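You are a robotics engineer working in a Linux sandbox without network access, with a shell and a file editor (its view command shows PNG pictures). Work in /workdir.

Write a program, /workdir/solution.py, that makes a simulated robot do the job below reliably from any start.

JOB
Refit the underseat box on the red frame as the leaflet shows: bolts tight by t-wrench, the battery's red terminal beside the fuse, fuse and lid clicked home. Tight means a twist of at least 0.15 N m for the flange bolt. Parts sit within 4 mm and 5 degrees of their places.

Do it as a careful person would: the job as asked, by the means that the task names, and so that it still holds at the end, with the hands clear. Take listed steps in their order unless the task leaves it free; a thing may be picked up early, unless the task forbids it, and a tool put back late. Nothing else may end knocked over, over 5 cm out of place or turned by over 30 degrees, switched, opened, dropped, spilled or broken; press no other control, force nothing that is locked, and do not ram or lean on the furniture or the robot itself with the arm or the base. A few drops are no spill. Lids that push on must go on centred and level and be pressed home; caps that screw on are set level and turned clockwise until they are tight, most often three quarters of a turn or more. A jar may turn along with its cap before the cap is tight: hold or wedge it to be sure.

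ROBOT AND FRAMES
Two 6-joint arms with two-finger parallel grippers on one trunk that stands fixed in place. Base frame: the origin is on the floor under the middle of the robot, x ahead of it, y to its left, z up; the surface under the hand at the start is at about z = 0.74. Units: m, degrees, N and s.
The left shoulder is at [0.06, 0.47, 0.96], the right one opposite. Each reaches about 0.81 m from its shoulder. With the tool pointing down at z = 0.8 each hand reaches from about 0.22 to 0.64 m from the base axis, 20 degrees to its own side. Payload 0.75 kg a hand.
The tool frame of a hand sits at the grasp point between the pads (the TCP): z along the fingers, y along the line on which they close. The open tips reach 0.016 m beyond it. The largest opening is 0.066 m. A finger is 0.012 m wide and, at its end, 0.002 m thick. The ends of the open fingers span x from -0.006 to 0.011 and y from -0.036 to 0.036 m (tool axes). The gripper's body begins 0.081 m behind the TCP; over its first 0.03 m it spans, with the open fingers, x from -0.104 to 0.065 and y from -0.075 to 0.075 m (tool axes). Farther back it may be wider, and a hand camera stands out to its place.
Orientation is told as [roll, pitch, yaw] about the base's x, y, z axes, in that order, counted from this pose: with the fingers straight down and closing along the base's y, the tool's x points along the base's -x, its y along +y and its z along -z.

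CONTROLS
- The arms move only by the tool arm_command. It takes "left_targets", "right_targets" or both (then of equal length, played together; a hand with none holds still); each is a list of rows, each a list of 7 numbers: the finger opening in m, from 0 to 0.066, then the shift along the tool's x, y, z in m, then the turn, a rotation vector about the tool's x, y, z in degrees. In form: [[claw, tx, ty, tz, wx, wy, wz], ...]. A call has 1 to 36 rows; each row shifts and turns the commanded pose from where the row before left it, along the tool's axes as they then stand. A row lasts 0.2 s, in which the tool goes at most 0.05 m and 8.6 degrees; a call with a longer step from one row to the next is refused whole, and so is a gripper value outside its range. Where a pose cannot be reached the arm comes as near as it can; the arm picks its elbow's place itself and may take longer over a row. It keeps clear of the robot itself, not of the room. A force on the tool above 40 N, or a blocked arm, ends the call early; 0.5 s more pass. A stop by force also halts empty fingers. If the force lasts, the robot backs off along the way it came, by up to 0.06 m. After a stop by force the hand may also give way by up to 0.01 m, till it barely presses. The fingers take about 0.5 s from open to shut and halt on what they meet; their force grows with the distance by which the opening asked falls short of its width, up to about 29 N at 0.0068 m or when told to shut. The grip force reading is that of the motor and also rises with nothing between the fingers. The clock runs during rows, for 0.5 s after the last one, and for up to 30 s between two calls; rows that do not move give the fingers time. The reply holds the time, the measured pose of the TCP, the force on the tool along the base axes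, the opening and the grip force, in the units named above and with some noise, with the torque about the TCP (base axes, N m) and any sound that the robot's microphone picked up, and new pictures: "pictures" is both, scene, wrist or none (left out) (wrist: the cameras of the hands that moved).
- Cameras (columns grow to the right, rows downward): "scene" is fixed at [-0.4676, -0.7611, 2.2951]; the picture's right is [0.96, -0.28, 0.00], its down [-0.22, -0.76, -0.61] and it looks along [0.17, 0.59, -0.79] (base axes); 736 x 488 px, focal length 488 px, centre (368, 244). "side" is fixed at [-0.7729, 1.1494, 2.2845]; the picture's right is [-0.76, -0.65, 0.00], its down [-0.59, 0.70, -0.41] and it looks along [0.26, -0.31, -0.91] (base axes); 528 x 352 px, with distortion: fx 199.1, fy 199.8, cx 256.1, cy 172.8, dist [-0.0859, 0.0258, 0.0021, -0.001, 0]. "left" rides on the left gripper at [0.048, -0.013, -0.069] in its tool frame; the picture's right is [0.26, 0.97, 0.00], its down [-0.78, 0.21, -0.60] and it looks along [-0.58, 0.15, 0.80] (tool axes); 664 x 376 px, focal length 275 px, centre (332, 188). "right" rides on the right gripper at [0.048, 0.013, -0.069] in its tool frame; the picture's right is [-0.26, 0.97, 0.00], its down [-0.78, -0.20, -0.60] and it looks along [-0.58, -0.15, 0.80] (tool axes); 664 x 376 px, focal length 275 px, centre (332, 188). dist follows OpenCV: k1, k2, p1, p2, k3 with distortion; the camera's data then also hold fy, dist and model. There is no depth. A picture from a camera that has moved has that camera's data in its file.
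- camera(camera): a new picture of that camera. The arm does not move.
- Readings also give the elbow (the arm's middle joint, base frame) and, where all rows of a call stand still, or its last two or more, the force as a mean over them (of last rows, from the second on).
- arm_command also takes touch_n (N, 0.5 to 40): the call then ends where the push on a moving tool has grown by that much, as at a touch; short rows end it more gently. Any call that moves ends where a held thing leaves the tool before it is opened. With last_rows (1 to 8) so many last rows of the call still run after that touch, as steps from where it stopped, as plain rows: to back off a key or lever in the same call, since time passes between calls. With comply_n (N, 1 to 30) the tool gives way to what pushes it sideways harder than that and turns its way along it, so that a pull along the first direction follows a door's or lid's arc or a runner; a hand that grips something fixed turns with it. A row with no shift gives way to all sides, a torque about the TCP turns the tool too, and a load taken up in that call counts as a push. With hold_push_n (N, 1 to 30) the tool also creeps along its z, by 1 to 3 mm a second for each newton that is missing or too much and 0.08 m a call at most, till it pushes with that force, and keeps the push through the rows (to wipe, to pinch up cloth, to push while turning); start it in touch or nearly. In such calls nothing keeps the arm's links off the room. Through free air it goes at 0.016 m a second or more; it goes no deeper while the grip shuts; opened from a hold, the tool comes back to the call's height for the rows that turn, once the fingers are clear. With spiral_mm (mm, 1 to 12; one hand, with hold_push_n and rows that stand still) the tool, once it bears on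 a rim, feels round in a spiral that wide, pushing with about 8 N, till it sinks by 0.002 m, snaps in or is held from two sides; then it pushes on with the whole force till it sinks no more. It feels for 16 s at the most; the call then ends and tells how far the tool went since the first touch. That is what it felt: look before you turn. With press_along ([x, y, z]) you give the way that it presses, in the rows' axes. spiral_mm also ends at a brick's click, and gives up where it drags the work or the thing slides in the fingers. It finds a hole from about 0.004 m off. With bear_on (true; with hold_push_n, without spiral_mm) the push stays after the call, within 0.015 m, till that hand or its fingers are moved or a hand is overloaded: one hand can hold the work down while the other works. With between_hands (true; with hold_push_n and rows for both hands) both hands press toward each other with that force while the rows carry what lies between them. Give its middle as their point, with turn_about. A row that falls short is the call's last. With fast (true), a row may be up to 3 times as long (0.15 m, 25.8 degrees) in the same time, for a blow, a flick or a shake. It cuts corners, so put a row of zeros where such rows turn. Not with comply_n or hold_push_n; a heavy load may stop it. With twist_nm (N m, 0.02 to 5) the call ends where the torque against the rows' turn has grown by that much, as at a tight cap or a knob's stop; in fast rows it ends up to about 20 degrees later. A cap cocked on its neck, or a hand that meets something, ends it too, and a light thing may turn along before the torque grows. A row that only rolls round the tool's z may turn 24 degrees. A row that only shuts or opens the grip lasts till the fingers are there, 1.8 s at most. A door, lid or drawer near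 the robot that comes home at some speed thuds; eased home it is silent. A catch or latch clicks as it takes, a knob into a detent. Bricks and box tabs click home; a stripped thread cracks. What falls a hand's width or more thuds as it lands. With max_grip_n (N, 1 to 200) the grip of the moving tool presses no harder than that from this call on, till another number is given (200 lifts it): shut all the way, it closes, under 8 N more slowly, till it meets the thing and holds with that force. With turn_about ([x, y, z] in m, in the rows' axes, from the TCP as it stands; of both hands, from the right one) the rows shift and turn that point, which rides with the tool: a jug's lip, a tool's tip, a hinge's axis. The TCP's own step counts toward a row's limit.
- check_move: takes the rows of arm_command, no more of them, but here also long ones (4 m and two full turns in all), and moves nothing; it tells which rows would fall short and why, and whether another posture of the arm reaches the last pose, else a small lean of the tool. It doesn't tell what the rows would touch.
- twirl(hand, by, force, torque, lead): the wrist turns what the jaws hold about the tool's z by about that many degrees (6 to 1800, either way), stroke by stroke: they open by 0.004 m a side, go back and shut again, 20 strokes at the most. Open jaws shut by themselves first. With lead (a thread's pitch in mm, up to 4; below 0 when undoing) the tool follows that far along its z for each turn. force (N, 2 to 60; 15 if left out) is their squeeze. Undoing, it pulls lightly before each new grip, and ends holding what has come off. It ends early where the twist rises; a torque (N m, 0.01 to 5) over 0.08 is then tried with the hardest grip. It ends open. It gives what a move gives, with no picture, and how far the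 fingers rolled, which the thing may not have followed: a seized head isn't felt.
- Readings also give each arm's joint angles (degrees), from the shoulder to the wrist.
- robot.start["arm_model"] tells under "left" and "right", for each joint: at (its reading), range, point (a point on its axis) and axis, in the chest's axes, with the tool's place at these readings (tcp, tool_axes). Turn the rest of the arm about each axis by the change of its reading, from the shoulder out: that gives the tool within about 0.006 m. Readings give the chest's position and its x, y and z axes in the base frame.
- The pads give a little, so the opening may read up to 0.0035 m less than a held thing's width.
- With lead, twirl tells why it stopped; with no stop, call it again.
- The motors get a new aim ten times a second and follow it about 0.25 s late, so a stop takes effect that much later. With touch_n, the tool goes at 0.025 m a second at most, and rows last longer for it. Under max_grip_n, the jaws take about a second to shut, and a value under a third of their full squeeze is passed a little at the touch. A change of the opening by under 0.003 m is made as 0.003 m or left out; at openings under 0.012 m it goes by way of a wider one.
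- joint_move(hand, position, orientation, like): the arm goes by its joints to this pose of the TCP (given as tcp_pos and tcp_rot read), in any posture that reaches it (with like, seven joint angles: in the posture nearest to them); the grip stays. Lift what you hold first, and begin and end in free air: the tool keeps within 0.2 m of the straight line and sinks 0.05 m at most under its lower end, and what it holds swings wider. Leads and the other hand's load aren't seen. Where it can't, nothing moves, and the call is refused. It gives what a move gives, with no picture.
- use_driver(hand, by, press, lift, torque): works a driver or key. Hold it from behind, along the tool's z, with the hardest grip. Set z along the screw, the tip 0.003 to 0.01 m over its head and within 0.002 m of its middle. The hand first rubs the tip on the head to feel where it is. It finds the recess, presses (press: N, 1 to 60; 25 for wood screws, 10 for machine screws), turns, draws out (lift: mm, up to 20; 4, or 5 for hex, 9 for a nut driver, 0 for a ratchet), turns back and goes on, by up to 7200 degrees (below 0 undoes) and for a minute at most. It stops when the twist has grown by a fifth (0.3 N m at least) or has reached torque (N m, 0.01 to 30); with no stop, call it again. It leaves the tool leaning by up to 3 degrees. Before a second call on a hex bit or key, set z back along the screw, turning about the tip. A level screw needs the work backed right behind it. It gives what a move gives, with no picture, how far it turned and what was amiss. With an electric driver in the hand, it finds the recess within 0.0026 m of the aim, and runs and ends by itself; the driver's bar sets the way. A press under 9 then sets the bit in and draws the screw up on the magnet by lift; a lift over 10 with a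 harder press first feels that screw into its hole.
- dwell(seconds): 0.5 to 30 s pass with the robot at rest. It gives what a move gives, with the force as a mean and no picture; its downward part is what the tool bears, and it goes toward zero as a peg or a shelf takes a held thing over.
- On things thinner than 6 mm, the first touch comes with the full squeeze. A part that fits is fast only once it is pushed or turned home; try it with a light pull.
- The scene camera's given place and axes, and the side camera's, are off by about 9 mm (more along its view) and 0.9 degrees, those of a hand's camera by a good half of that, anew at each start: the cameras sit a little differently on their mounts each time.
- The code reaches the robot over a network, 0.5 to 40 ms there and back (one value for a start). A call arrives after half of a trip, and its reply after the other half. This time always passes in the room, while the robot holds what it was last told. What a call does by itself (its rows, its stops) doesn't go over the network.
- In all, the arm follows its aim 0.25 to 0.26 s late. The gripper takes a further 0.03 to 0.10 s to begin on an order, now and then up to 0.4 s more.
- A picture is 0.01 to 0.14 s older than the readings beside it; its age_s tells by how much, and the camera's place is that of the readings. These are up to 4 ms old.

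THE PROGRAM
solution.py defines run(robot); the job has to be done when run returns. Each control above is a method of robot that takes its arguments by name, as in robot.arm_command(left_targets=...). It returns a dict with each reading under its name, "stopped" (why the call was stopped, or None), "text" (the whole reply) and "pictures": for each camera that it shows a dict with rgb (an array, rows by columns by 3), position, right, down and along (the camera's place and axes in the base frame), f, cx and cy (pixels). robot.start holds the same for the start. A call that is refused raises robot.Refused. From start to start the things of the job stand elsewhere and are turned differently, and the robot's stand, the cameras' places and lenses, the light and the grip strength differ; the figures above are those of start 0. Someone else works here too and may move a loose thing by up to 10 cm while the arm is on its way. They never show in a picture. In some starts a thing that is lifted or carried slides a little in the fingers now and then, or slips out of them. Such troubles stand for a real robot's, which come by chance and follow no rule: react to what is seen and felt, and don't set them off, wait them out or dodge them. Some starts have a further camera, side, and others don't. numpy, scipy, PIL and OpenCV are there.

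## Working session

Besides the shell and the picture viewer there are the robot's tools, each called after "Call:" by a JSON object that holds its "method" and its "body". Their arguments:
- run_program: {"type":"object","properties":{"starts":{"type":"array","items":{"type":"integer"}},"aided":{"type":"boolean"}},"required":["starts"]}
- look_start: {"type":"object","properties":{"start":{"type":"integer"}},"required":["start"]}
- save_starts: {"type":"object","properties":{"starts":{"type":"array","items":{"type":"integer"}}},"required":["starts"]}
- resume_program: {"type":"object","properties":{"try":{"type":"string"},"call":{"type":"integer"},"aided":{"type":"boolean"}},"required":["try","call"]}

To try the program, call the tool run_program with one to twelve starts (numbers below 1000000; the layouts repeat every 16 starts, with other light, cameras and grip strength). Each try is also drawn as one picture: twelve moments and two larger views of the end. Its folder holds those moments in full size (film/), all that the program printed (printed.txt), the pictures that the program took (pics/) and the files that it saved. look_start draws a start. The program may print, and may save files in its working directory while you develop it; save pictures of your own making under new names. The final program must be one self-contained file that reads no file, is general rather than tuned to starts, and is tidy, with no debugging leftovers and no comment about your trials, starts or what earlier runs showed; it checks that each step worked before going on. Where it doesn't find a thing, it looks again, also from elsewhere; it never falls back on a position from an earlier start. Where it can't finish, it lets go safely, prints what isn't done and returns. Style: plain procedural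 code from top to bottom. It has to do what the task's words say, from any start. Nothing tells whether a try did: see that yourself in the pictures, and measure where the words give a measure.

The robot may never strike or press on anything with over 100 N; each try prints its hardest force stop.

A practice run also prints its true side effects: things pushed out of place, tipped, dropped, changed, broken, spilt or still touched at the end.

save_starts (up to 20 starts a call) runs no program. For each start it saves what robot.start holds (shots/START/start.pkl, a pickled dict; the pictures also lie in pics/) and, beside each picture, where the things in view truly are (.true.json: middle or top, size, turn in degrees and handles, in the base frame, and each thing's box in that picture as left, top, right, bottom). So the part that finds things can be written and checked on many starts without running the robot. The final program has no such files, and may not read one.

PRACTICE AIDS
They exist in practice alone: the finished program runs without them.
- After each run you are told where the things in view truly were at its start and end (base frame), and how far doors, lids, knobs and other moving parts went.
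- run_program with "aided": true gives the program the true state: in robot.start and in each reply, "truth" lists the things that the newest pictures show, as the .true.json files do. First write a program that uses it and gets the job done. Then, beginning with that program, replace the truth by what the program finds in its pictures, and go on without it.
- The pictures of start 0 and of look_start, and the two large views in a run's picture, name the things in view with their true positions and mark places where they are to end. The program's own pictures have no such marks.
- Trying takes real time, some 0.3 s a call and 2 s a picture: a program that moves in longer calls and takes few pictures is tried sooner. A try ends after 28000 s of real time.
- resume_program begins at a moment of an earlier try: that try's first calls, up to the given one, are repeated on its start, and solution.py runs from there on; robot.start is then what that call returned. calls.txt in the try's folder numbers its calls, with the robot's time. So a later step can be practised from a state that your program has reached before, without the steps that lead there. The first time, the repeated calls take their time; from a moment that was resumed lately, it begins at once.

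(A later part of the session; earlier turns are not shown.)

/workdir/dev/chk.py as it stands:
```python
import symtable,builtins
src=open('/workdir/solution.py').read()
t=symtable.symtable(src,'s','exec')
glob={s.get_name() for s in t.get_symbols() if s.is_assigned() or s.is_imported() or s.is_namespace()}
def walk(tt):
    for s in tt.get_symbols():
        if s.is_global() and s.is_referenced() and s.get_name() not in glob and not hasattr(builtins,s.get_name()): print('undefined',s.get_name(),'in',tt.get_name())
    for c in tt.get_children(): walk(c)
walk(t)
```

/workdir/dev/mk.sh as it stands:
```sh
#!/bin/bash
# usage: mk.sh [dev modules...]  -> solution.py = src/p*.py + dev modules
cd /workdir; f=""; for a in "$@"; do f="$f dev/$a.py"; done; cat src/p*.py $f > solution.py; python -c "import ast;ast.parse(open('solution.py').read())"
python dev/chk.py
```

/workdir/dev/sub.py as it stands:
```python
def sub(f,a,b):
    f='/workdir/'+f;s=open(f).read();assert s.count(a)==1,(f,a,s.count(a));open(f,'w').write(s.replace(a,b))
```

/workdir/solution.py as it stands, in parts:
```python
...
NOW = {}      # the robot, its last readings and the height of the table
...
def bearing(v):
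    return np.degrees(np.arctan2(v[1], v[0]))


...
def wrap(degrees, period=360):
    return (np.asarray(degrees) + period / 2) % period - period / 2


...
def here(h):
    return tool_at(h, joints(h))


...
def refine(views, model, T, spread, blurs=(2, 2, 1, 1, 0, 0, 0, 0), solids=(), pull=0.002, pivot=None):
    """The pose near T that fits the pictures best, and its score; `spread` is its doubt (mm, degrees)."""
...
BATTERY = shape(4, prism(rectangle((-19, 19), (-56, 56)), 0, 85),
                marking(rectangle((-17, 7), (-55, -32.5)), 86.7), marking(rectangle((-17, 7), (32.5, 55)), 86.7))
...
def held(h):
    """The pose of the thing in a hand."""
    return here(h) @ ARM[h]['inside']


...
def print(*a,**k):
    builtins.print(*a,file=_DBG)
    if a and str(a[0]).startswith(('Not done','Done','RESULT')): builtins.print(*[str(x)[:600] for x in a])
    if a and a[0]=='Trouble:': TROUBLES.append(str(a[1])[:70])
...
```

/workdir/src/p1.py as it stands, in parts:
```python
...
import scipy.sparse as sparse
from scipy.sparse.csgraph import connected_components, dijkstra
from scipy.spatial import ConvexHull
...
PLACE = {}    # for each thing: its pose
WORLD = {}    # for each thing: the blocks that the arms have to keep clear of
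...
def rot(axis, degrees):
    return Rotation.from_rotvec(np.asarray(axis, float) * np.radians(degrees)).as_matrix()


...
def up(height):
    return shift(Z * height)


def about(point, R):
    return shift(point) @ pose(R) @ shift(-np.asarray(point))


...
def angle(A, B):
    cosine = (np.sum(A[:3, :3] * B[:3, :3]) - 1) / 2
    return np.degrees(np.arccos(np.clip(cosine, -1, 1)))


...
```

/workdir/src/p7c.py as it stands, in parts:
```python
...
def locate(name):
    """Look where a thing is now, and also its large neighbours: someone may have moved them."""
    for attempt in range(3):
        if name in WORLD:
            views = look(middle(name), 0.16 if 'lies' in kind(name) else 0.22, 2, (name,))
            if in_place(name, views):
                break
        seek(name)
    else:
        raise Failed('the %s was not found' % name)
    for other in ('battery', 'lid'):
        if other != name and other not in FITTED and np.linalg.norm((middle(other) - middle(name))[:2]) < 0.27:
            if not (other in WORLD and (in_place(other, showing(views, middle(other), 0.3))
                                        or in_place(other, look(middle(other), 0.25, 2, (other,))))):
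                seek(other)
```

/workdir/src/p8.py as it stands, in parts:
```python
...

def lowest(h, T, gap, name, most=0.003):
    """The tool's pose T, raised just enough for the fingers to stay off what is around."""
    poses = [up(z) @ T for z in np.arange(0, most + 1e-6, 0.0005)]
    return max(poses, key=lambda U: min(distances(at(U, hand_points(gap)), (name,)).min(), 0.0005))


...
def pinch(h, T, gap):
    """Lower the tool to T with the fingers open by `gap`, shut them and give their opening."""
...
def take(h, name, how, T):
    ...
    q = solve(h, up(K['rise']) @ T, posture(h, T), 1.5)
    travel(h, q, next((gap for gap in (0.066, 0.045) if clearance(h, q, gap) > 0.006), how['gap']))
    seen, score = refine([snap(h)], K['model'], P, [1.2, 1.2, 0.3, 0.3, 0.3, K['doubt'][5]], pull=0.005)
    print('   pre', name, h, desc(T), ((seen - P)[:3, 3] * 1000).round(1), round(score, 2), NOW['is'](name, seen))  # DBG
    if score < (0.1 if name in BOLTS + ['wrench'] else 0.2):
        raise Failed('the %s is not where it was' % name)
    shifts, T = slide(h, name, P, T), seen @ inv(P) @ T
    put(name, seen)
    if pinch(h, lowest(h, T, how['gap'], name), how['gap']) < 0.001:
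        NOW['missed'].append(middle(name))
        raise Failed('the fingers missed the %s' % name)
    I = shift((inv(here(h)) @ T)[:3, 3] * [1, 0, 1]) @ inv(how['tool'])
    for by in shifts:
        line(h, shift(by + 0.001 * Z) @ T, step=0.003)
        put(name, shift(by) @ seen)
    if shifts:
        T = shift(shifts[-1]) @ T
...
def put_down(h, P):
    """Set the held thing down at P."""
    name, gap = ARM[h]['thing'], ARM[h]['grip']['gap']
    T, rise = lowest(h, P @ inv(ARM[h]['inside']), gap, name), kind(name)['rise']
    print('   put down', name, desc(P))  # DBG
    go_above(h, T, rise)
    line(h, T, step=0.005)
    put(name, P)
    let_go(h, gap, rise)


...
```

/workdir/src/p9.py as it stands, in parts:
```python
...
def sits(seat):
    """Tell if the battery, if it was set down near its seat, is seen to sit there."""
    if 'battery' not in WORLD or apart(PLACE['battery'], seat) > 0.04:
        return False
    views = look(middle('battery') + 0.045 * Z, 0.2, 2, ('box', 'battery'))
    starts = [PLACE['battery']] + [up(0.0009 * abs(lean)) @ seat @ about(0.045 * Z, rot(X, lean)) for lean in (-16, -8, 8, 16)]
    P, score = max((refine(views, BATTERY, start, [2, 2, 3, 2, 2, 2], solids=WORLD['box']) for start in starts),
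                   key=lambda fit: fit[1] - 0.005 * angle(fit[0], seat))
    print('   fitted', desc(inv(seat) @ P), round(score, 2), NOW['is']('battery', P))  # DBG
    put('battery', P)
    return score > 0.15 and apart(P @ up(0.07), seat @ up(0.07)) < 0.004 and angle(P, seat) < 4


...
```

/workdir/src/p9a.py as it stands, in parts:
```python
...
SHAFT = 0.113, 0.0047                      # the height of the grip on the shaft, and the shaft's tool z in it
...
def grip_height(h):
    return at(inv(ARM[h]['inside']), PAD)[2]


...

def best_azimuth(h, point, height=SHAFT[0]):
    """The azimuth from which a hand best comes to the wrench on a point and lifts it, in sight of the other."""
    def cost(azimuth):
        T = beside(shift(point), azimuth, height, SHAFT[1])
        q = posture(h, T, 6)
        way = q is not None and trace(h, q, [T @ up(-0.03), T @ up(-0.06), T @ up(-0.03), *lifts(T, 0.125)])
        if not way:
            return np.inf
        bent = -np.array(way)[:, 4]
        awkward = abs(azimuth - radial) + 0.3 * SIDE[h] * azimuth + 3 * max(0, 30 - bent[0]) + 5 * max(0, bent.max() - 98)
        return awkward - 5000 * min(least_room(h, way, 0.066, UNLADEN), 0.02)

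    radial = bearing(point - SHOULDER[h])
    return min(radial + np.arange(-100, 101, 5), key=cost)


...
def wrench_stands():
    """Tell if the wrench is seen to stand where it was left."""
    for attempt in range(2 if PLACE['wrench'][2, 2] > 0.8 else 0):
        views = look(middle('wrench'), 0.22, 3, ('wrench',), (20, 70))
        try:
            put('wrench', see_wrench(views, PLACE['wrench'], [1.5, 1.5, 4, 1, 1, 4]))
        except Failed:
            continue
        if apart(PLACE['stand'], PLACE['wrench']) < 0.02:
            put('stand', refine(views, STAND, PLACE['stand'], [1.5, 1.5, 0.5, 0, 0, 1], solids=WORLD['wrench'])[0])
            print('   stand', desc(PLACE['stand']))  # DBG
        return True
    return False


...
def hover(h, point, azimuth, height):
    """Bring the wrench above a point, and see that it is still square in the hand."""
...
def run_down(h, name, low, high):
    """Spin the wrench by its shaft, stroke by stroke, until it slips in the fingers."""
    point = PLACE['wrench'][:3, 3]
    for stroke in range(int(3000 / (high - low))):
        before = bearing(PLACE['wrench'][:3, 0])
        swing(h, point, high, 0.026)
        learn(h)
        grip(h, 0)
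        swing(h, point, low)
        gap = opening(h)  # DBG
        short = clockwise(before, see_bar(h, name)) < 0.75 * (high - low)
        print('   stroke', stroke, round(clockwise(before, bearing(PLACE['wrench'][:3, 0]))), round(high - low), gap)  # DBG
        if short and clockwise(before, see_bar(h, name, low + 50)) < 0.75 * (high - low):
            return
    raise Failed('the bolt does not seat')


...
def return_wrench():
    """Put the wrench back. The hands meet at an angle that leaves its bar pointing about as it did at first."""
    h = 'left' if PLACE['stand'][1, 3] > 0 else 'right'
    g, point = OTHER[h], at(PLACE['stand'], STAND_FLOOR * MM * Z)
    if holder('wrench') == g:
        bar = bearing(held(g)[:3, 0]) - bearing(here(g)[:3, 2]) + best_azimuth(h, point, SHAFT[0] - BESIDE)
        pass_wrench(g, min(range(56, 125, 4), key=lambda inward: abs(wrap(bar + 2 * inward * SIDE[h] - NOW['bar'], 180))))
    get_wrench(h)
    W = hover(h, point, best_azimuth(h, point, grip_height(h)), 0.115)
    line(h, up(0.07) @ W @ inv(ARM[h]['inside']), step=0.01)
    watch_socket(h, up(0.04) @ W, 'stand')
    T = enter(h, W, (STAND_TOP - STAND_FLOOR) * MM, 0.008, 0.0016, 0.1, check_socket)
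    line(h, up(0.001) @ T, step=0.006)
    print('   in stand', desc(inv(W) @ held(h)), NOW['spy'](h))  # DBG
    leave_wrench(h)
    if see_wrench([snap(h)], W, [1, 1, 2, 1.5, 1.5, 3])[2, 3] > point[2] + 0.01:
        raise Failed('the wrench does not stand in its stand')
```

```bash
cd /workdir; cat > tmp/ed.py <<'E'
exec(open('/workdir/dev/sub.py').read())
sub('src/p9a.py','''def best_azimuth(h, point, height=SHAFT[0]):
    """The azimuth from which a hand best comes to the wrench on a point and lifts it, in sight of the other."""''',
'''def best_azimuth(h, point, height=SHAFT[0], wish=None):
    """The azimuth from which a hand best comes to the wrench on a point and lifts it, in sight of the other,
    and if possible close to one that is wished for."""''')
sub('src/p9a.py','''        return awkward - 5000''','''        awkward += 0 if wish is None else 2 * max(0, abs(wrap(azimuth - wish, 180)) - 18)
        return awkward - 5000''')
sub('src/p9a.py','''    W = hover(h, point, best_azimuth(h, point, grip_height(h)), 0.115)
''','''    wish = NOW['bar'] + bearing(here(h)[:3, 2]) - bearing(held(h)[:3, 0])
    W = hover(h, point, best_azimuth(h, point, grip_height(h), wish), 0.115)
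''')
E
python tmp/ed.py
cat > dev/final.sh <<'E'
#!/bin/bash
cd /workdir; cat src/p*.py | grep -v '# DBG$' > solution.py; python -c "import ast;ast.parse(open('solution.py').read())"; python dev/chk.py
E
chmod +x dev/final.sh; dev/final.sh; cat > tmp/unused.py <<'E'
import ast,re
s=open('/workdir/solution.py').read();t=ast.parse(s)
loads=[n.id for n in ast.walk(t) if isinstance(n,ast.Name) and isinstance(n.ctx,ast.Load)]
for n in t.body:
    if isinstance(n,ast.FunctionDef):
        if n.name not in loads and n.name!='run': print('unused function',n.name)
        L={m.id for m in ast.walk(n) if isinstance(m,ast.Name) and isinstance(m.ctx,ast.Load)}
        S={m.id for m in ast.walk(n) if isinstance(m,ast.Name) and isinstance(m.ctx,ast.Store)}|{a.arg for m in ast.walk(n) if isinstance(m,ast.arguments) for a in m.args}
        for x in S-L-{'_'}: print('unused local',n.name,x)
    elif isinstance(n,(ast.Import,ast.ImportFrom)):
        for a in n.names:
            if (a.asname or a.name) not in loads: print('unused import',a.name)
    else:
        for m in ast.walk(n):
            if isinstance(m,ast.Name) and isinstance(m.ctx,ast.Store) and m.id not in loads: print('unused global',m.id)
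print(sorted(set(re.findall(r"NOW\['(\w+)'\]",s))))
print([ (i+1,len(l)) for i,l in enumerate(s.split('\n')) if len(l)>124])
E
python tmp/unused.py; grep -n "print\|DBG\|open(" solution.py; wc -l solution.py
```

```text
unused import connected_components
unused local locate attempt
unused local lowest h
unused local wrench_stands attempt
unused local run_down stroke
['bar', 'chance', 'clicks', 'limit', 'missed', 'pictures', 'read', 'robot', 'spots', 'table', 'tried', 'watch']
[(1978, 127)]
2484:            print('Trouble:', trouble)
2496:    print('Not done: ' + ', '.join(what for what, _, _ in left) if left else 'Done.')
2496 solution.py
```

```bash
cd /workdir; grep -n "connected_components" dev/*.py src/*.py | head; grep -n "lowest(" src/*.py; cat > tmp/ed.py <<'E'
exec(open('/workdir/dev/sub.py').read())
sub('src/p1.py','import connected_components, dijkstra','import dijkstra')
sub('src/p8.py','def lowest(h, T, gap','def lowest(T, gap')
sub('src/p8.py',"pinch(h, lowest(h, T,","pinch(h, lowest(T,")
sub('src/p8.py',"lowest(h, P @","lowest(P @")
sub('src/p7c.py','''    for attempt in range(3):
        if name in WORLD:''','''    for _ in range(3):
        if name in WORLD:''')
sub('src/p9a.py',"for attempt in range(2 if PLACE","for _ in range(2 if PLACE")
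sub('src/p9a.py',"for stroke in range(int(3000","for _ in range(int(3000")
sub('src/p9a.py',"print('   stroke', stroke,","print('   stroke', _,")
sub('src/p9.py','''    starts = [PLACE['battery']] + [up(0.0009 * abs(lean)) @ seat @ about(0.045 * Z, rot(X, lean)) for lean in (-16, -8, 8, 16)]
    P, score = max((refine(views, BATTERY, start, [2, 2, 3, 2, 2, 2], solids=WORLD['box']) for start in starts),
                   key=lambda fit: fit[1] - 0.005 * angle(fit[0], seat))
''','''    on_rim = [up(0.0009 * abs(lean)) @ seat @ about(0.045 * Z, rot(X, lean)) for lean in (-16, -8, 8, 16)]
    fits = [refine(views, BATTERY, P, [2, 2, 3, 2, 2, 2], solids=WORLD['box']) for P in [PLACE['battery']] + on_rim]
    P, score = max(fits, key=lambda fit: fit[1] - 0.005 * angle(fit[0], seat))
''')
E
python tmp/ed.py; dev/final.sh; python tmp/unused.py; cp -r src tmp/bak/src_1905; cp solution.py tmp/bak/final_1905.py
```

```text
src/p1.py:8:from scipy.sparse.csgraph import connected_components, dijkstra
src/p8.py:5:def lowest(h, T, gap, name, most=0.003):
src/p8.py:98:    if pinch(h, lowest(h, T, how['gap'], name), how['gap']) < 0.001:
src/p8.py:127:    T, rise = lowest(h, P @ inv(ARM[h]['inside']), gap, name), kind(name)['rise']
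['bar', 'chance', 'clicks', 'limit', 'missed', 'pictures', 'read', 'robot', 'spots', 'table', 'tried', 'watch']
[]
```

Call:
{"method": "run_program", "body": {"starts": [90,91,92,93,94,95,96,97]}}

```text
start 90: the program ran to its end; ended at 3203 s after 1494 calls; force stops 0; side effects: none; picture: runs/073_start90/film.png
truly, at the start (base frame, m): underseat box middle [0.521, -0.479, 0.795], turned -136.0 degrees; slim battery middle [0.514, 0.165, 0.787], turned -18.0 degrees; flange bolt middle [0.399, 0.213, 0.747], turned 168.0 degrees; flange bolt middle [0.363, 0.265, 0.755], turned -104.0 degrees; flange bolt middle [0.412, 0.188, 0.747], turned 164.0 degrees; flange bolt middle [0.298, 0.242, 0.749], turned 158.0 degrees; fuse block middle [0.405, 0.282, 0.748], turned -127.0 degrees; battery lid middle [0.56, 0.34, 0.749], turned 72.0 degrees; short t-wrench middle [0.345, 0.39, 0.83], turned 0.0 degrees
truly, at the end (base frame, m): underseat box middle [0.445, -0.1, 0.809], turned -90.0 degrees; slim battery middle [0.444, 0.011, 0.805], turned -90.0 degrees; flange bolt middle [0.36, -0.282, 0.863], turned -86.0 degrees; battery lid middle [0.445, 0.007, 0.864], turned -90.0 degrees; short t-wrench middle [0.344, 0.39, 0.83], turned 163.0 degrees; coolant bottle middle [0.332, -0.807, 1.059], turned 176.0 degrees; motor oil bottle middle [0.044, -0.805, 1.059], turned -180.0 degrees; lid middle [0.044, -0.805, 1.163], turned -180.0 degrees
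Done.

start 91: the program ran to its end; ended at 448 s after 173 calls; force stops 0; side effects: seat tub is still touched; picture: runs/073_start91/film.png
truly, at the start (base frame, m): underseat box middle [0.428, -0.434, 0.795], turned 88.0 degrees; slim battery middle [0.635, 0.206, 0.787], turned 61.0 degrees; flange bolt middle [0.427, 0.347, 0.746], turned -48.0 degrees; flange bolt middle [0.36, 0.284, 0.755], turned -17.0 degrees; flange bolt middle [0.461, 0.221, 0.747], turned -127.0 degrees; flange bolt middle [0.46, 0.188, 0.747], turned 104.0 degrees; fuse block middle [0.307, 0.36, 0.748], turned -142.0 degrees; battery lid middle [0.583, 0.337, 0.749], turned -90.0 degrees; short t-wrench middle [0.395, 0.44, 0.83], turned 0.0 degrees
truly, at the end (base frame, m): underseat box middle [0.494, -0.046, 0.945], turned -89.0 degrees; slim battery middle [0.635, 0.206, 0.787], turned 61.0 degrees; flange bolt middle [0.461, 0.221, 0.747], turned -127.0 degrees; fuse block middle [0.307, 0.36, 0.748], turned -142.0 degrees; battery lid middle [0.583, 0.337, 0.749], turned -90.0 degrees; short t-wrench middle [0.395, 0.44, 0.83], turned 0.0 degrees
Trouble: the right shoulder cannot lift its load
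Trouble: the right shoulder cannot lift its load
Trouble: the right shoulder cannot lift its load
Trouble: the right shoulder cannot lift its load
Trouble: the right shoulder cannot lift its load
Trouble: the right shoulder cannot lift its load
Trouble: the right shoulder cannot lift its load
Trouble: the right shoulder cannot lift its load
Trouble: the right shoulder cannot lift its load
Trouble: the right shoulder cannot lift its load
Trouble: the right shoulder cannot lift its load
Trouble: the right shoulder cannot lift its load
Trouble: the right shoulder cannot lift its load
Trouble: the right shoulder cannot lift its load
Trouble: the right shoulder cannot lift its load
Trouble: the right shoulder cannot lift its load
Not done: the box on the frame, lining up the box, starting bolt 1, starting bolt 2, starting bolt 3, starting bolt 4, tightening bolt 1, tightening bolt 2, tightening bolt 3, tightening bolt 4, the wrench back in its stand, the battery, the fuse, the lid

start 92: the program ran to its end; ended at 2961 s after 1358 calls; force stops 0; side effects: none; picture: runs/073_start92/film.png
truly, at the start (base frame, m): underseat box middle [0.598, -0.35, 0.795], turned 161.0 degrees; slim battery middle [0.55, 0.326, 0.787], turned -111.0 degrees; flange bolt middle [0.457, 0.403, 0.755], turned 93.0 degrees; flange bolt middle [0.364, 0.358, 0.747], turned 162.0 degrees; flange bolt middle [0.394, 0.39, 0.747], turned -129.0 degrees; flange bolt middle [0.356, 0.311, 0.747], turned -118.0 degrees; fuse block middle [0.693, 0.316, 0.748], turned -48.0 degrees; battery lid middle [0.586, 0.446, 0.749], turned -92.0 degrees; short t-wrench middle [0.445, 0.54, 0.83], turned 0.0 degrees
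truly, at the end (base frame, m): underseat box middle [0.545, 0.05, 0.809], turned -90.0 degrees; slim battery middle [0.544, 0.163, 0.805], turned -90.0 degrees; flange bolt middle [0.495, 0.232, 0.863], turned -75.0 degrees; flange bolt middle [0.46, -0.132, 0.863], turned 48.0 degrees; battery lid middle [0.545, 0.157, 0.864], turned -89.0 degrees; lid middle [0.293, -0.661, 1.121], turned 177.0 degrees; spray can middle [0.293, -0.661, 1.037], turned 177.0 degrees; motor oil bottle middle [0.144, -0.655, 1.059], turned -180.0 degrees; lid middle [0.144, -0.655, 1.163], turned -180.0 degrees; coolant bottle middle [0.432, -0.657, 1.059], turned 176.0 degrees; short t-wrench middle [0.445, 0.54, 0.83], turned 6.0 degrees; motor oil bottle middle [0.006, -0.655, 1.059], turned 177.0 degrees
Trouble: the wrench has swung in the fingers
Done.

start 93: the program ran to its end; ended at 511 s after 185 calls; force stops 0; side effects: none; picture: runs/073_start93/film.png
truly, at the start (base frame, m): underseat box middle [0.468, -0.344, 0.795], turned -19.0 degrees; slim battery middle [0.606, 0.329, 0.787], turned -71.0 degrees; flange bolt middle [0.403, 0.461, 0.755], turned 101.0 degrees; flange bolt middle [0.423, 0.368, 0.749], turned -1.0 degrees; flange bolt middle [0.493, 0.35, 0.747], turned -136.0 degrees; flange bolt middle [0.397, 0.283, 0.747], turned -118.0 degrees; fuse block middle [0.518, 0.188, 0.758], turned 119.0 degrees; battery lid middle [0.597, 0.517, 0.749], turned 160.0 degrees; short t-wrench middle [0.395, 0.54, 0.83], turned 0.0 degrees
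truly, at the end (base frame, m): underseat box middle [0.468, -0.344, 0.795], turned -19.0 degrees; slim battery middle [0.606, 0.329, 0.787], turned -71.0 degrees; fuse block middle [0.545, 0.203, 0.758], turned -169.0 degrees; battery lid middle [0.597, 0.517, 0.749], turned 160.0 degrees; lid middle [0.243, -0.661, 1.121], turned 177.0 degrees; spray can middle [0.243, -0.661, 1.037], turned 177.0 degrees; coolant bottle middle [0.382, -0.657, 1.059], turned 176.0 degrees; lid middle [0.382, -0.657, 1.163], turned 176.0 degrees; short t-wrench middle [0.395, 0.54, 0.83], turned 0.0 degrees; motor oil bottle middle [0.094, -0.655, 1.059], turned -180.0 degrees; lid middle [0.094, -0.655, 1.163], turned -180.0 degrees; motor oil bottle middle [-0.044, -0.655, 1.059], turned 177.0 degrees; lid middle [-0.044, -0.655, 1.163], turned 177.0 degrees
Trouble: the fingers missed the fuse
Trouble: no hand can bring the fuse to its place
Trouble: no hand can bring the fuse to its place
Trouble: no hand can bring the fuse to its place
Trouble: no hand can bring the fuse to its place
Trouble: no hand can bring the fuse to its place
Trouble: no hand can bring the fuse to its place
Trouble: no hand can bring the fuse to its place
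Not done: the box on the frame, lining up the box, starting bolt 1, starting bolt 2, starting bolt 3, starting bolt 4, tightening bolt 1, tightening bolt 2, tightening bolt 3, tightening bolt 4, the wrench back in its stand, the battery, the fuse, the lid

start 94: the program ran to its end; ended at 3306 s after 1489 calls; force stops 0; side effects: none; picture: runs/073_start94/film.png
truly, at the start (base frame, m): underseat box middle [0.531, -0.471, 0.795], turned -7.0 degrees; slim battery middle [0.639, 0.103, 0.787], turned 13.0 degrees; flange bolt middle [0.432, 0.277, 0.747], turned 115.0 degrees; flange bolt middle [0.438, 0.132, 0.746], turned 65.0 degrees; flange bolt middle [0.517, 0.165, 0.747], turned 52.0 degrees; flange bolt middle [0.389, 0.081, 0.747], turned 78.0 degrees; fuse block middle [0.318, 0.099, 0.748], turned 106.0 degrees; battery lid middle [0.61, 0.293, 0.749], turned 139.0 degrees; short t-wrench middle [0.395, 0.34, 0.83], turned 0.0 degrees
truly, at the end (base frame, m): underseat box middle [0.496, -0.15, 0.809], turned -90.0 degrees; slim battery middle [0.496, -0.039, 0.805], turned -90.0 degrees; flange bolt middle [0.41, -0.332, 0.863], turned 163.0 degrees; fuse block middle [0.444, -0.079, 0.833], turned -90.0 degrees; battery lid middle [0.496, -0.043, 0.864], turned -90.0 degrees; short t-wrench middle [0.395, 0.341, 0.83], turned -177.0 degrees; lid middle [0.243, -0.861, 1.121], turned 177.0 degrees; spray can middle [0.243, -0.861, 1.037], turned 177.0 degrees; coolant bottle middle [0.382, -0.857, 1.059], turned 176.0 degrees; lid middle [0.382, -0.857, 1.163], turned 176.0 degrees
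Trouble: the fingers missed the bolt 3
Trouble: the fingers have landed on something
Trouble: the left arm was stopped in row 30 (left hand): the held thing left the tool; the commanded pose is now the measured one
Trouble: the lid does not click home
Done.

start 95: the program ran to its end; ended at 3264 s after 1509 calls; force stops 0; side effects: none; picture: runs/073_start95/film.png
truly, at the start (base frame, m): underseat box middle [0.527, -0.423, 0.795], turned 178.0 degrees; slim battery middle [0.595, 0.214, 0.787], turned 94.0 degrees; flange bolt middle [0.327, 0.301, 0.747], turned 118.0 degrees; flange bolt middle [0.456, 0.285, 0.746], turned -167.0 degrees; flange bolt middle [0.442, 0.234, 0.747], turned 55.0 degrees; flange bolt middle [0.489, 0.187, 0.747], turned 36.0 degrees; fuse block middle [0.285, 0.105, 0.748], turned 149.0 degrees; battery lid middle [0.605, 0.358, 0.749], turned -81.0 degrees; short t-wrench middle [0.395, 0.44, 0.83], turned 0.0 degrees
truly, at the end (base frame, m): underseat box middle [0.495, -0.049, 0.809], turned -90.0 degrees; slim battery middle [0.495, 0.063, 0.805], turned -91.0 degrees; flange bolt middle [0.41, -0.232, 0.863], turned -48.0 degrees; battery lid middle [0.495, 0.058, 0.864], turned -90.0 degrees; short t-wrench middle [0.394, 0.44, 0.83], turned 177.0 degrees; lid middle [0.243, -0.761, 1.121], turned 177.0 degrees; spray can middle [0.243, -0.761, 1.037], turned 177.0 degrees; coolant bottle middle [0.383, -0.756, 1.059], turned 176.0 degrees; lid middle [0.383, -0.756, 1.163], turned 176.0 degrees; motor oil bottle middle [0.094, -0.755, 1.059], turned -180.0 degrees; motor oil bottle middle [-0.044, -0.755, 1.059], turned 177.0 degrees
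Trouble: the fuse or a bolt was not found
Trouble: the wrench seems to have slid in the fingers
Done.

start 96: the program ran to its end; ended at 3085 s after 1457 calls; force stops 0; side effects: none; picture: runs/073_start96/film.png
truly, at the start (base frame, m): underseat box middle [0.55, -0.319, 0.795], turned -29.0 degrees; slim battery middle [0.544, 0.352, 0.787], turned -114.0 degrees; flange bolt middle [0.442, 0.474, 0.747], turned -140.0 degrees; flange bolt middle [0.388, 0.484, 0.755], turned -108.0 degrees; flange bolt middle [0.429, 0.415, 0.747], turned 37.0 degrees; flange bolt middle [0.363, 0.324, 0.755], turned 79.0 degrees; fuse block middle [0.307, 0.223, 0.748], turned -166.0 degrees; battery lid middle [0.597, 0.506, 0.749], turned 169.0 degrees; short t-wrench middle [0.395, 0.54, 0.83], turned 0.0 degrees
truly, at the end (base frame, m): underseat box middle [0.495, 0.05, 0.809], turned -90.0 degrees; slim battery middle [0.495, 0.162, 0.805], turned -90.0 degrees; flange bolt middle [0.445, 0.232, 0.863], turned 59.0 degrees; flange bolt middle [0.41, -0.132, 0.863], turned -41.0 degrees; battery lid middle [0.495, 0.157, 0.864], turned -90.0 degrees; lid middle [0.243, -0.661, 1.121], turned 177.0 degrees; spray can middle [0.243, -0.661, 1.037], turned 177.0 degrees; coolant bottle middle [0.382, -0.657, 1.059], turned 176.0 degrees; short t-wrench middle [0.394, 0.539, 0.83], turned -173.0 degrees; motor oil bottle middle [0.094, -0.655, 1.059], turned -180.0 degrees; lid middle [0.094, -0.655, 1.163], turned -180.0 degrees; motor oil bottle middle [-0.044, -0.655, 1.059], turned 177.0 degrees
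Done.

start 97: the program ran to its end; ended at 3228 s after 1481 calls; force stops 0; side effects: none; picture: runs/073_start97/film.png
truly, at the start (base frame, m): underseat box middle [0.561, -0.474, 0.795], turned -5.0 degrees; slim battery middle [0.625, 0.154, 0.787], turned 74.0 degrees; flange bolt middle [0.354, 0.322, 0.747], turned 143.0 degrees; flange bolt middle [0.394, 0.195, 0.749], turned -175.0 degrees; flange bolt middle [0.341, 0.216, 0.747], turned 139.0 degrees; flange bolt middle [0.375, 0.156, 0.747], turned 147.0 degrees; fuse block middle [0.472, 0.202, 0.753], turned 7.0 degrees; battery lid middle [0.589, 0.307, 0.749], turned -94.0 degrees; short t-wrench middle [0.445, 0.39, 0.83], turned 0.0 degrees
truly, at the end (base frame, m): underseat box middle [0.545, -0.101, 0.809], turned -90.0 degrees; slim battery middle [0.545, 0.012, 0.805], turned -90.0 degrees; flange bolt middle [0.46, -0.282, 0.863], turned -7.0 degrees; flange bolt middle [0.595, 0.082, 0.863], turned -32.0 degrees; fuse block middle [0.493, -0.029, 0.833], turned 91.0 degrees; battery lid middle [0.546, 0.007, 0.864], turned -90.0 degrees; short t-wrench middle [0.444, 0.39, 0.83], turned 173.0 degrees; lid middle [0.293, -0.811, 1.121], turned 177.0 degrees; spray can middle [0.293, -0.811, 1.037], turned 177.0 degrees; motor oil bottle middle [0.144, -0.805, 1.059], turned -180.0 degrees; lid middle [0.144, -0.805, 1.163], turned -180.0 degrees; coolant bottle middle [0.432, -0.807, 1.059], turned 176.0 degrees; lid middle [0.432, -0.807, 1.163], turned 176.0 degrees
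Done.
```

View /workdir/runs/073_start91/film.png

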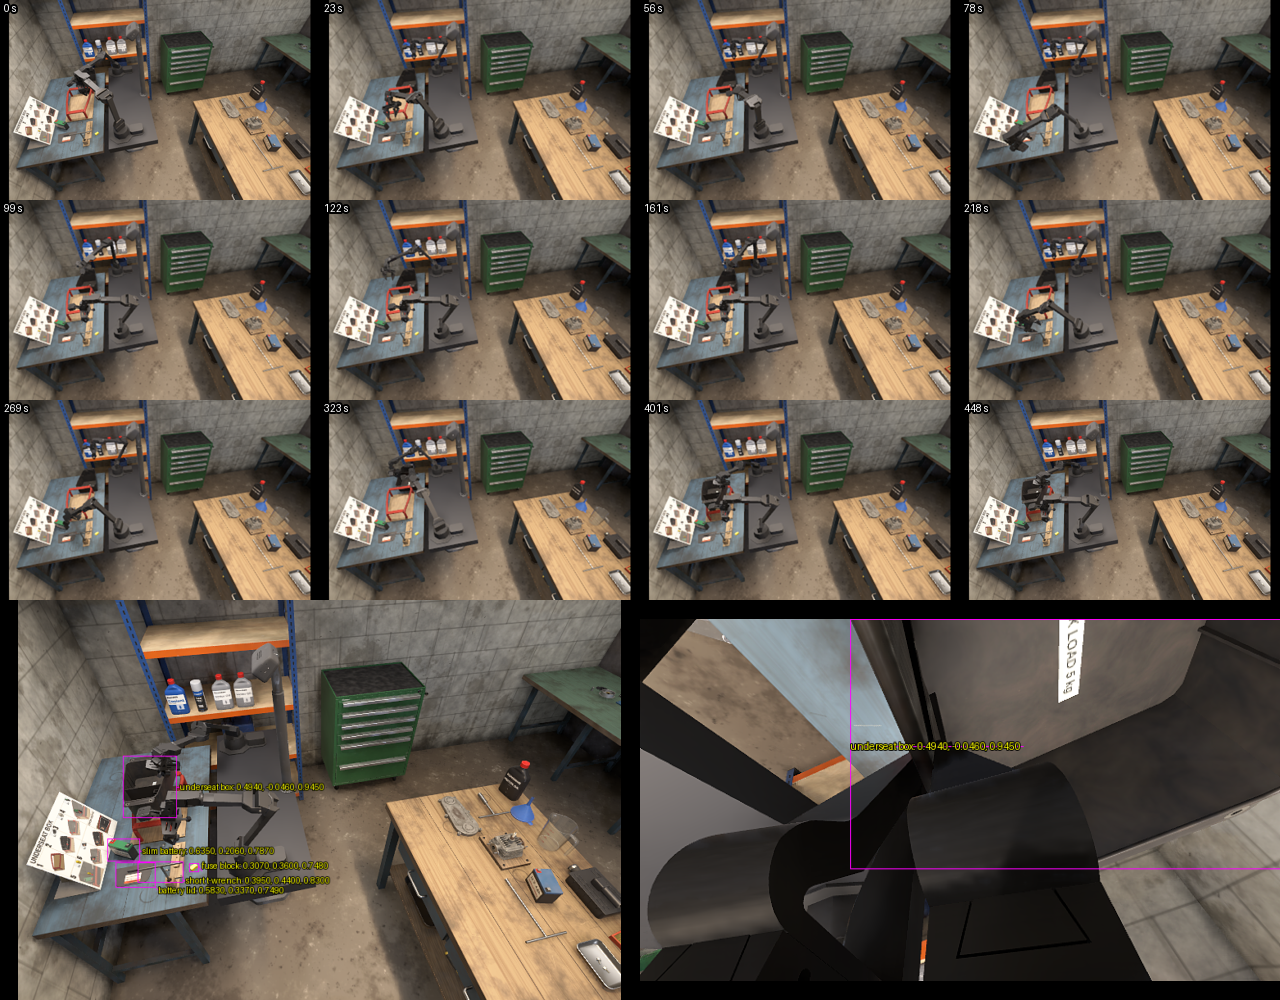

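View /workdir/runs/073_start93/film.png

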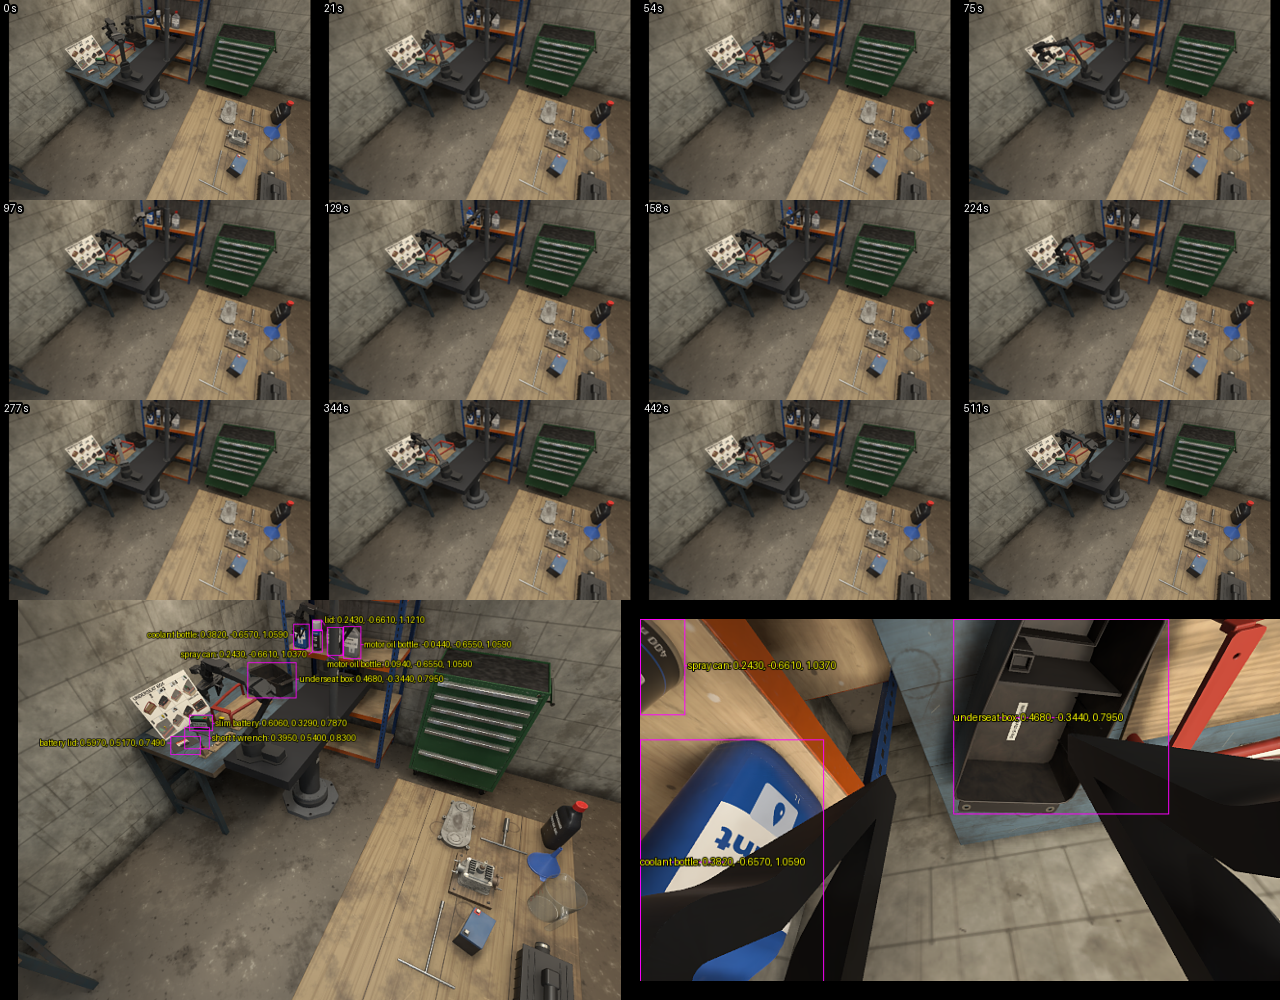

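```bash
cd /workdir; ls runs/073_start91 runs/073_start91/pics | tail -30; tail -45 runs/073_start91/calls.txt | cut -c1-200; echo; tail -75 runs/073_start93/calls.txt | cut -c1-160 | head -50
```

```text
141_right.json
141_right.png
143_right.json
143_right.png
146_right.json
146_right.png
148_right.json
148_right.png
150_right.json
150_right.png
153_right.json
153_right.png
161_right.json
161_right.png
164_left.json
164_left.png
166_left.json
166_left.png
171_right.json
171_right.png
173_left.json
173_left.png
175_left.json
175_left.png
183_right.json
183_right.png
185_left.json
185_left.png
189_left.json
189_left.png
129 311.6 s arm_command
130 313.2 s arm_command
131 314.3 s arm_command
132 316.3 s arm_command
133 316.3 s camera
134 322.6 s arm_command
135 322.6 s camera
136 327.0 s arm_command
137 327.0 s camera
138 333.0 s arm_command
139 342.3 s arm_command
140 346.8 s arm_command
141 346.8 s camera
142 350.4 s arm_command
143 350.5 s camera
144 355.1 s arm_command
145 355.1 s camera
146 360.4 s arm_command
147 362.9 s arm_command
148 364.2 s arm_command
149 365.4 s arm_command
150 366.6 s arm_command
151 367.7 s arm_command
152 367.8 s camera
153 373.1 s arm_command
154 373.1 s camera
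155 380.9 s arm_command
156 381.9 s arm_command
157 381.9 s camera
158 386.6 s arm_command
159 388.1 s arm_command
160 392.2 s arm_command
161 396.7 s arm_command
162 401.4 s arm_command
163 406.1 s arm_command
164 410.8 s arm_command
165 415.0 s arm_command
166 419.3 s arm_command
167 422.9 s arm_command
168 426.7 s arm_command
169 430.7 s arm_command
170 434.7 s arm_command
171 439.0 s arm_command
172 443.4 s arm_command
173 447.8 s arm_command

111 277.1 s arm_command
112 277.1 s camera
113 278.9 s arm_command
114 280.0 s arm_command
115 281.1 s arm_command
116 282.3 s arm_command
117 283.4 s arm_command
118 285.1 s arm_command
119 286.4 s arm_command
120 287.5 s arm_command
121 288.6 s arm_command
122 289.7 s arm_command
123 295.6 s arm_command
124 296.5 s arm_command
125 302.9 s arm_command
126 302.9 s camera
127 308.5 s arm_command
128 308.5 s camera
129 322.8 s arm_command
130 328.6 s arm_command
131 329.5 s arm_command
132 335.0 s arm_command
133 335.0 s camera
134 339.5 s arm_command
135 339.5 s camera
136 343.7 s arm_command
137 343.7 s camera
138 346.2 s arm_command
139 346.3 s camera
140 355.9 s arm_command
141 360.9 s arm_command
142 361.8 s arm_command
143 368.0 s arm_command
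144 368.0 s camera
145 371.2 s arm_command
146 371.2 s camera
147 376.3 s arm_command
148 376.3 s camera
149 379.0 s arm_command
150 379.1 s camera
151 389.5 s arm_command
152 395.9 s arm_command
153 396.8 s arm_command
154 401.2 s arm_command
155 401.2 s camera
156 404.8 s arm_command
157 404.8 s camera
158 416.9 s arm_command
159 420.6 s arm_command
160 421.6 s arm_command
```

```bash
cd /workdir; cat dev/stop.py dev/short.py; echo "STOP[0]=2" > dev/stop2.py; dev/mk.sh dbg stop2; grep -h "box at 0.135" runs/0[67]*/debug.txt | sed 's/.*strain //' | sort -n | tail -12; grep -l "cannot lift" runs/*/debug.txt
```

```text
STOP[0]=99;TRIES[0]=5
STEPS[2:12]=[]
11.875951682117318
11.881009503613424
11.895356401981239
11.937118368385818
11.987798666863204
12.148591348975117
12.16658490798363
12.18840136621741
12.196492773411471
12.304026344014847
12.370779447724434
12.431553395598955
runs/060_start1/debug.txt
```

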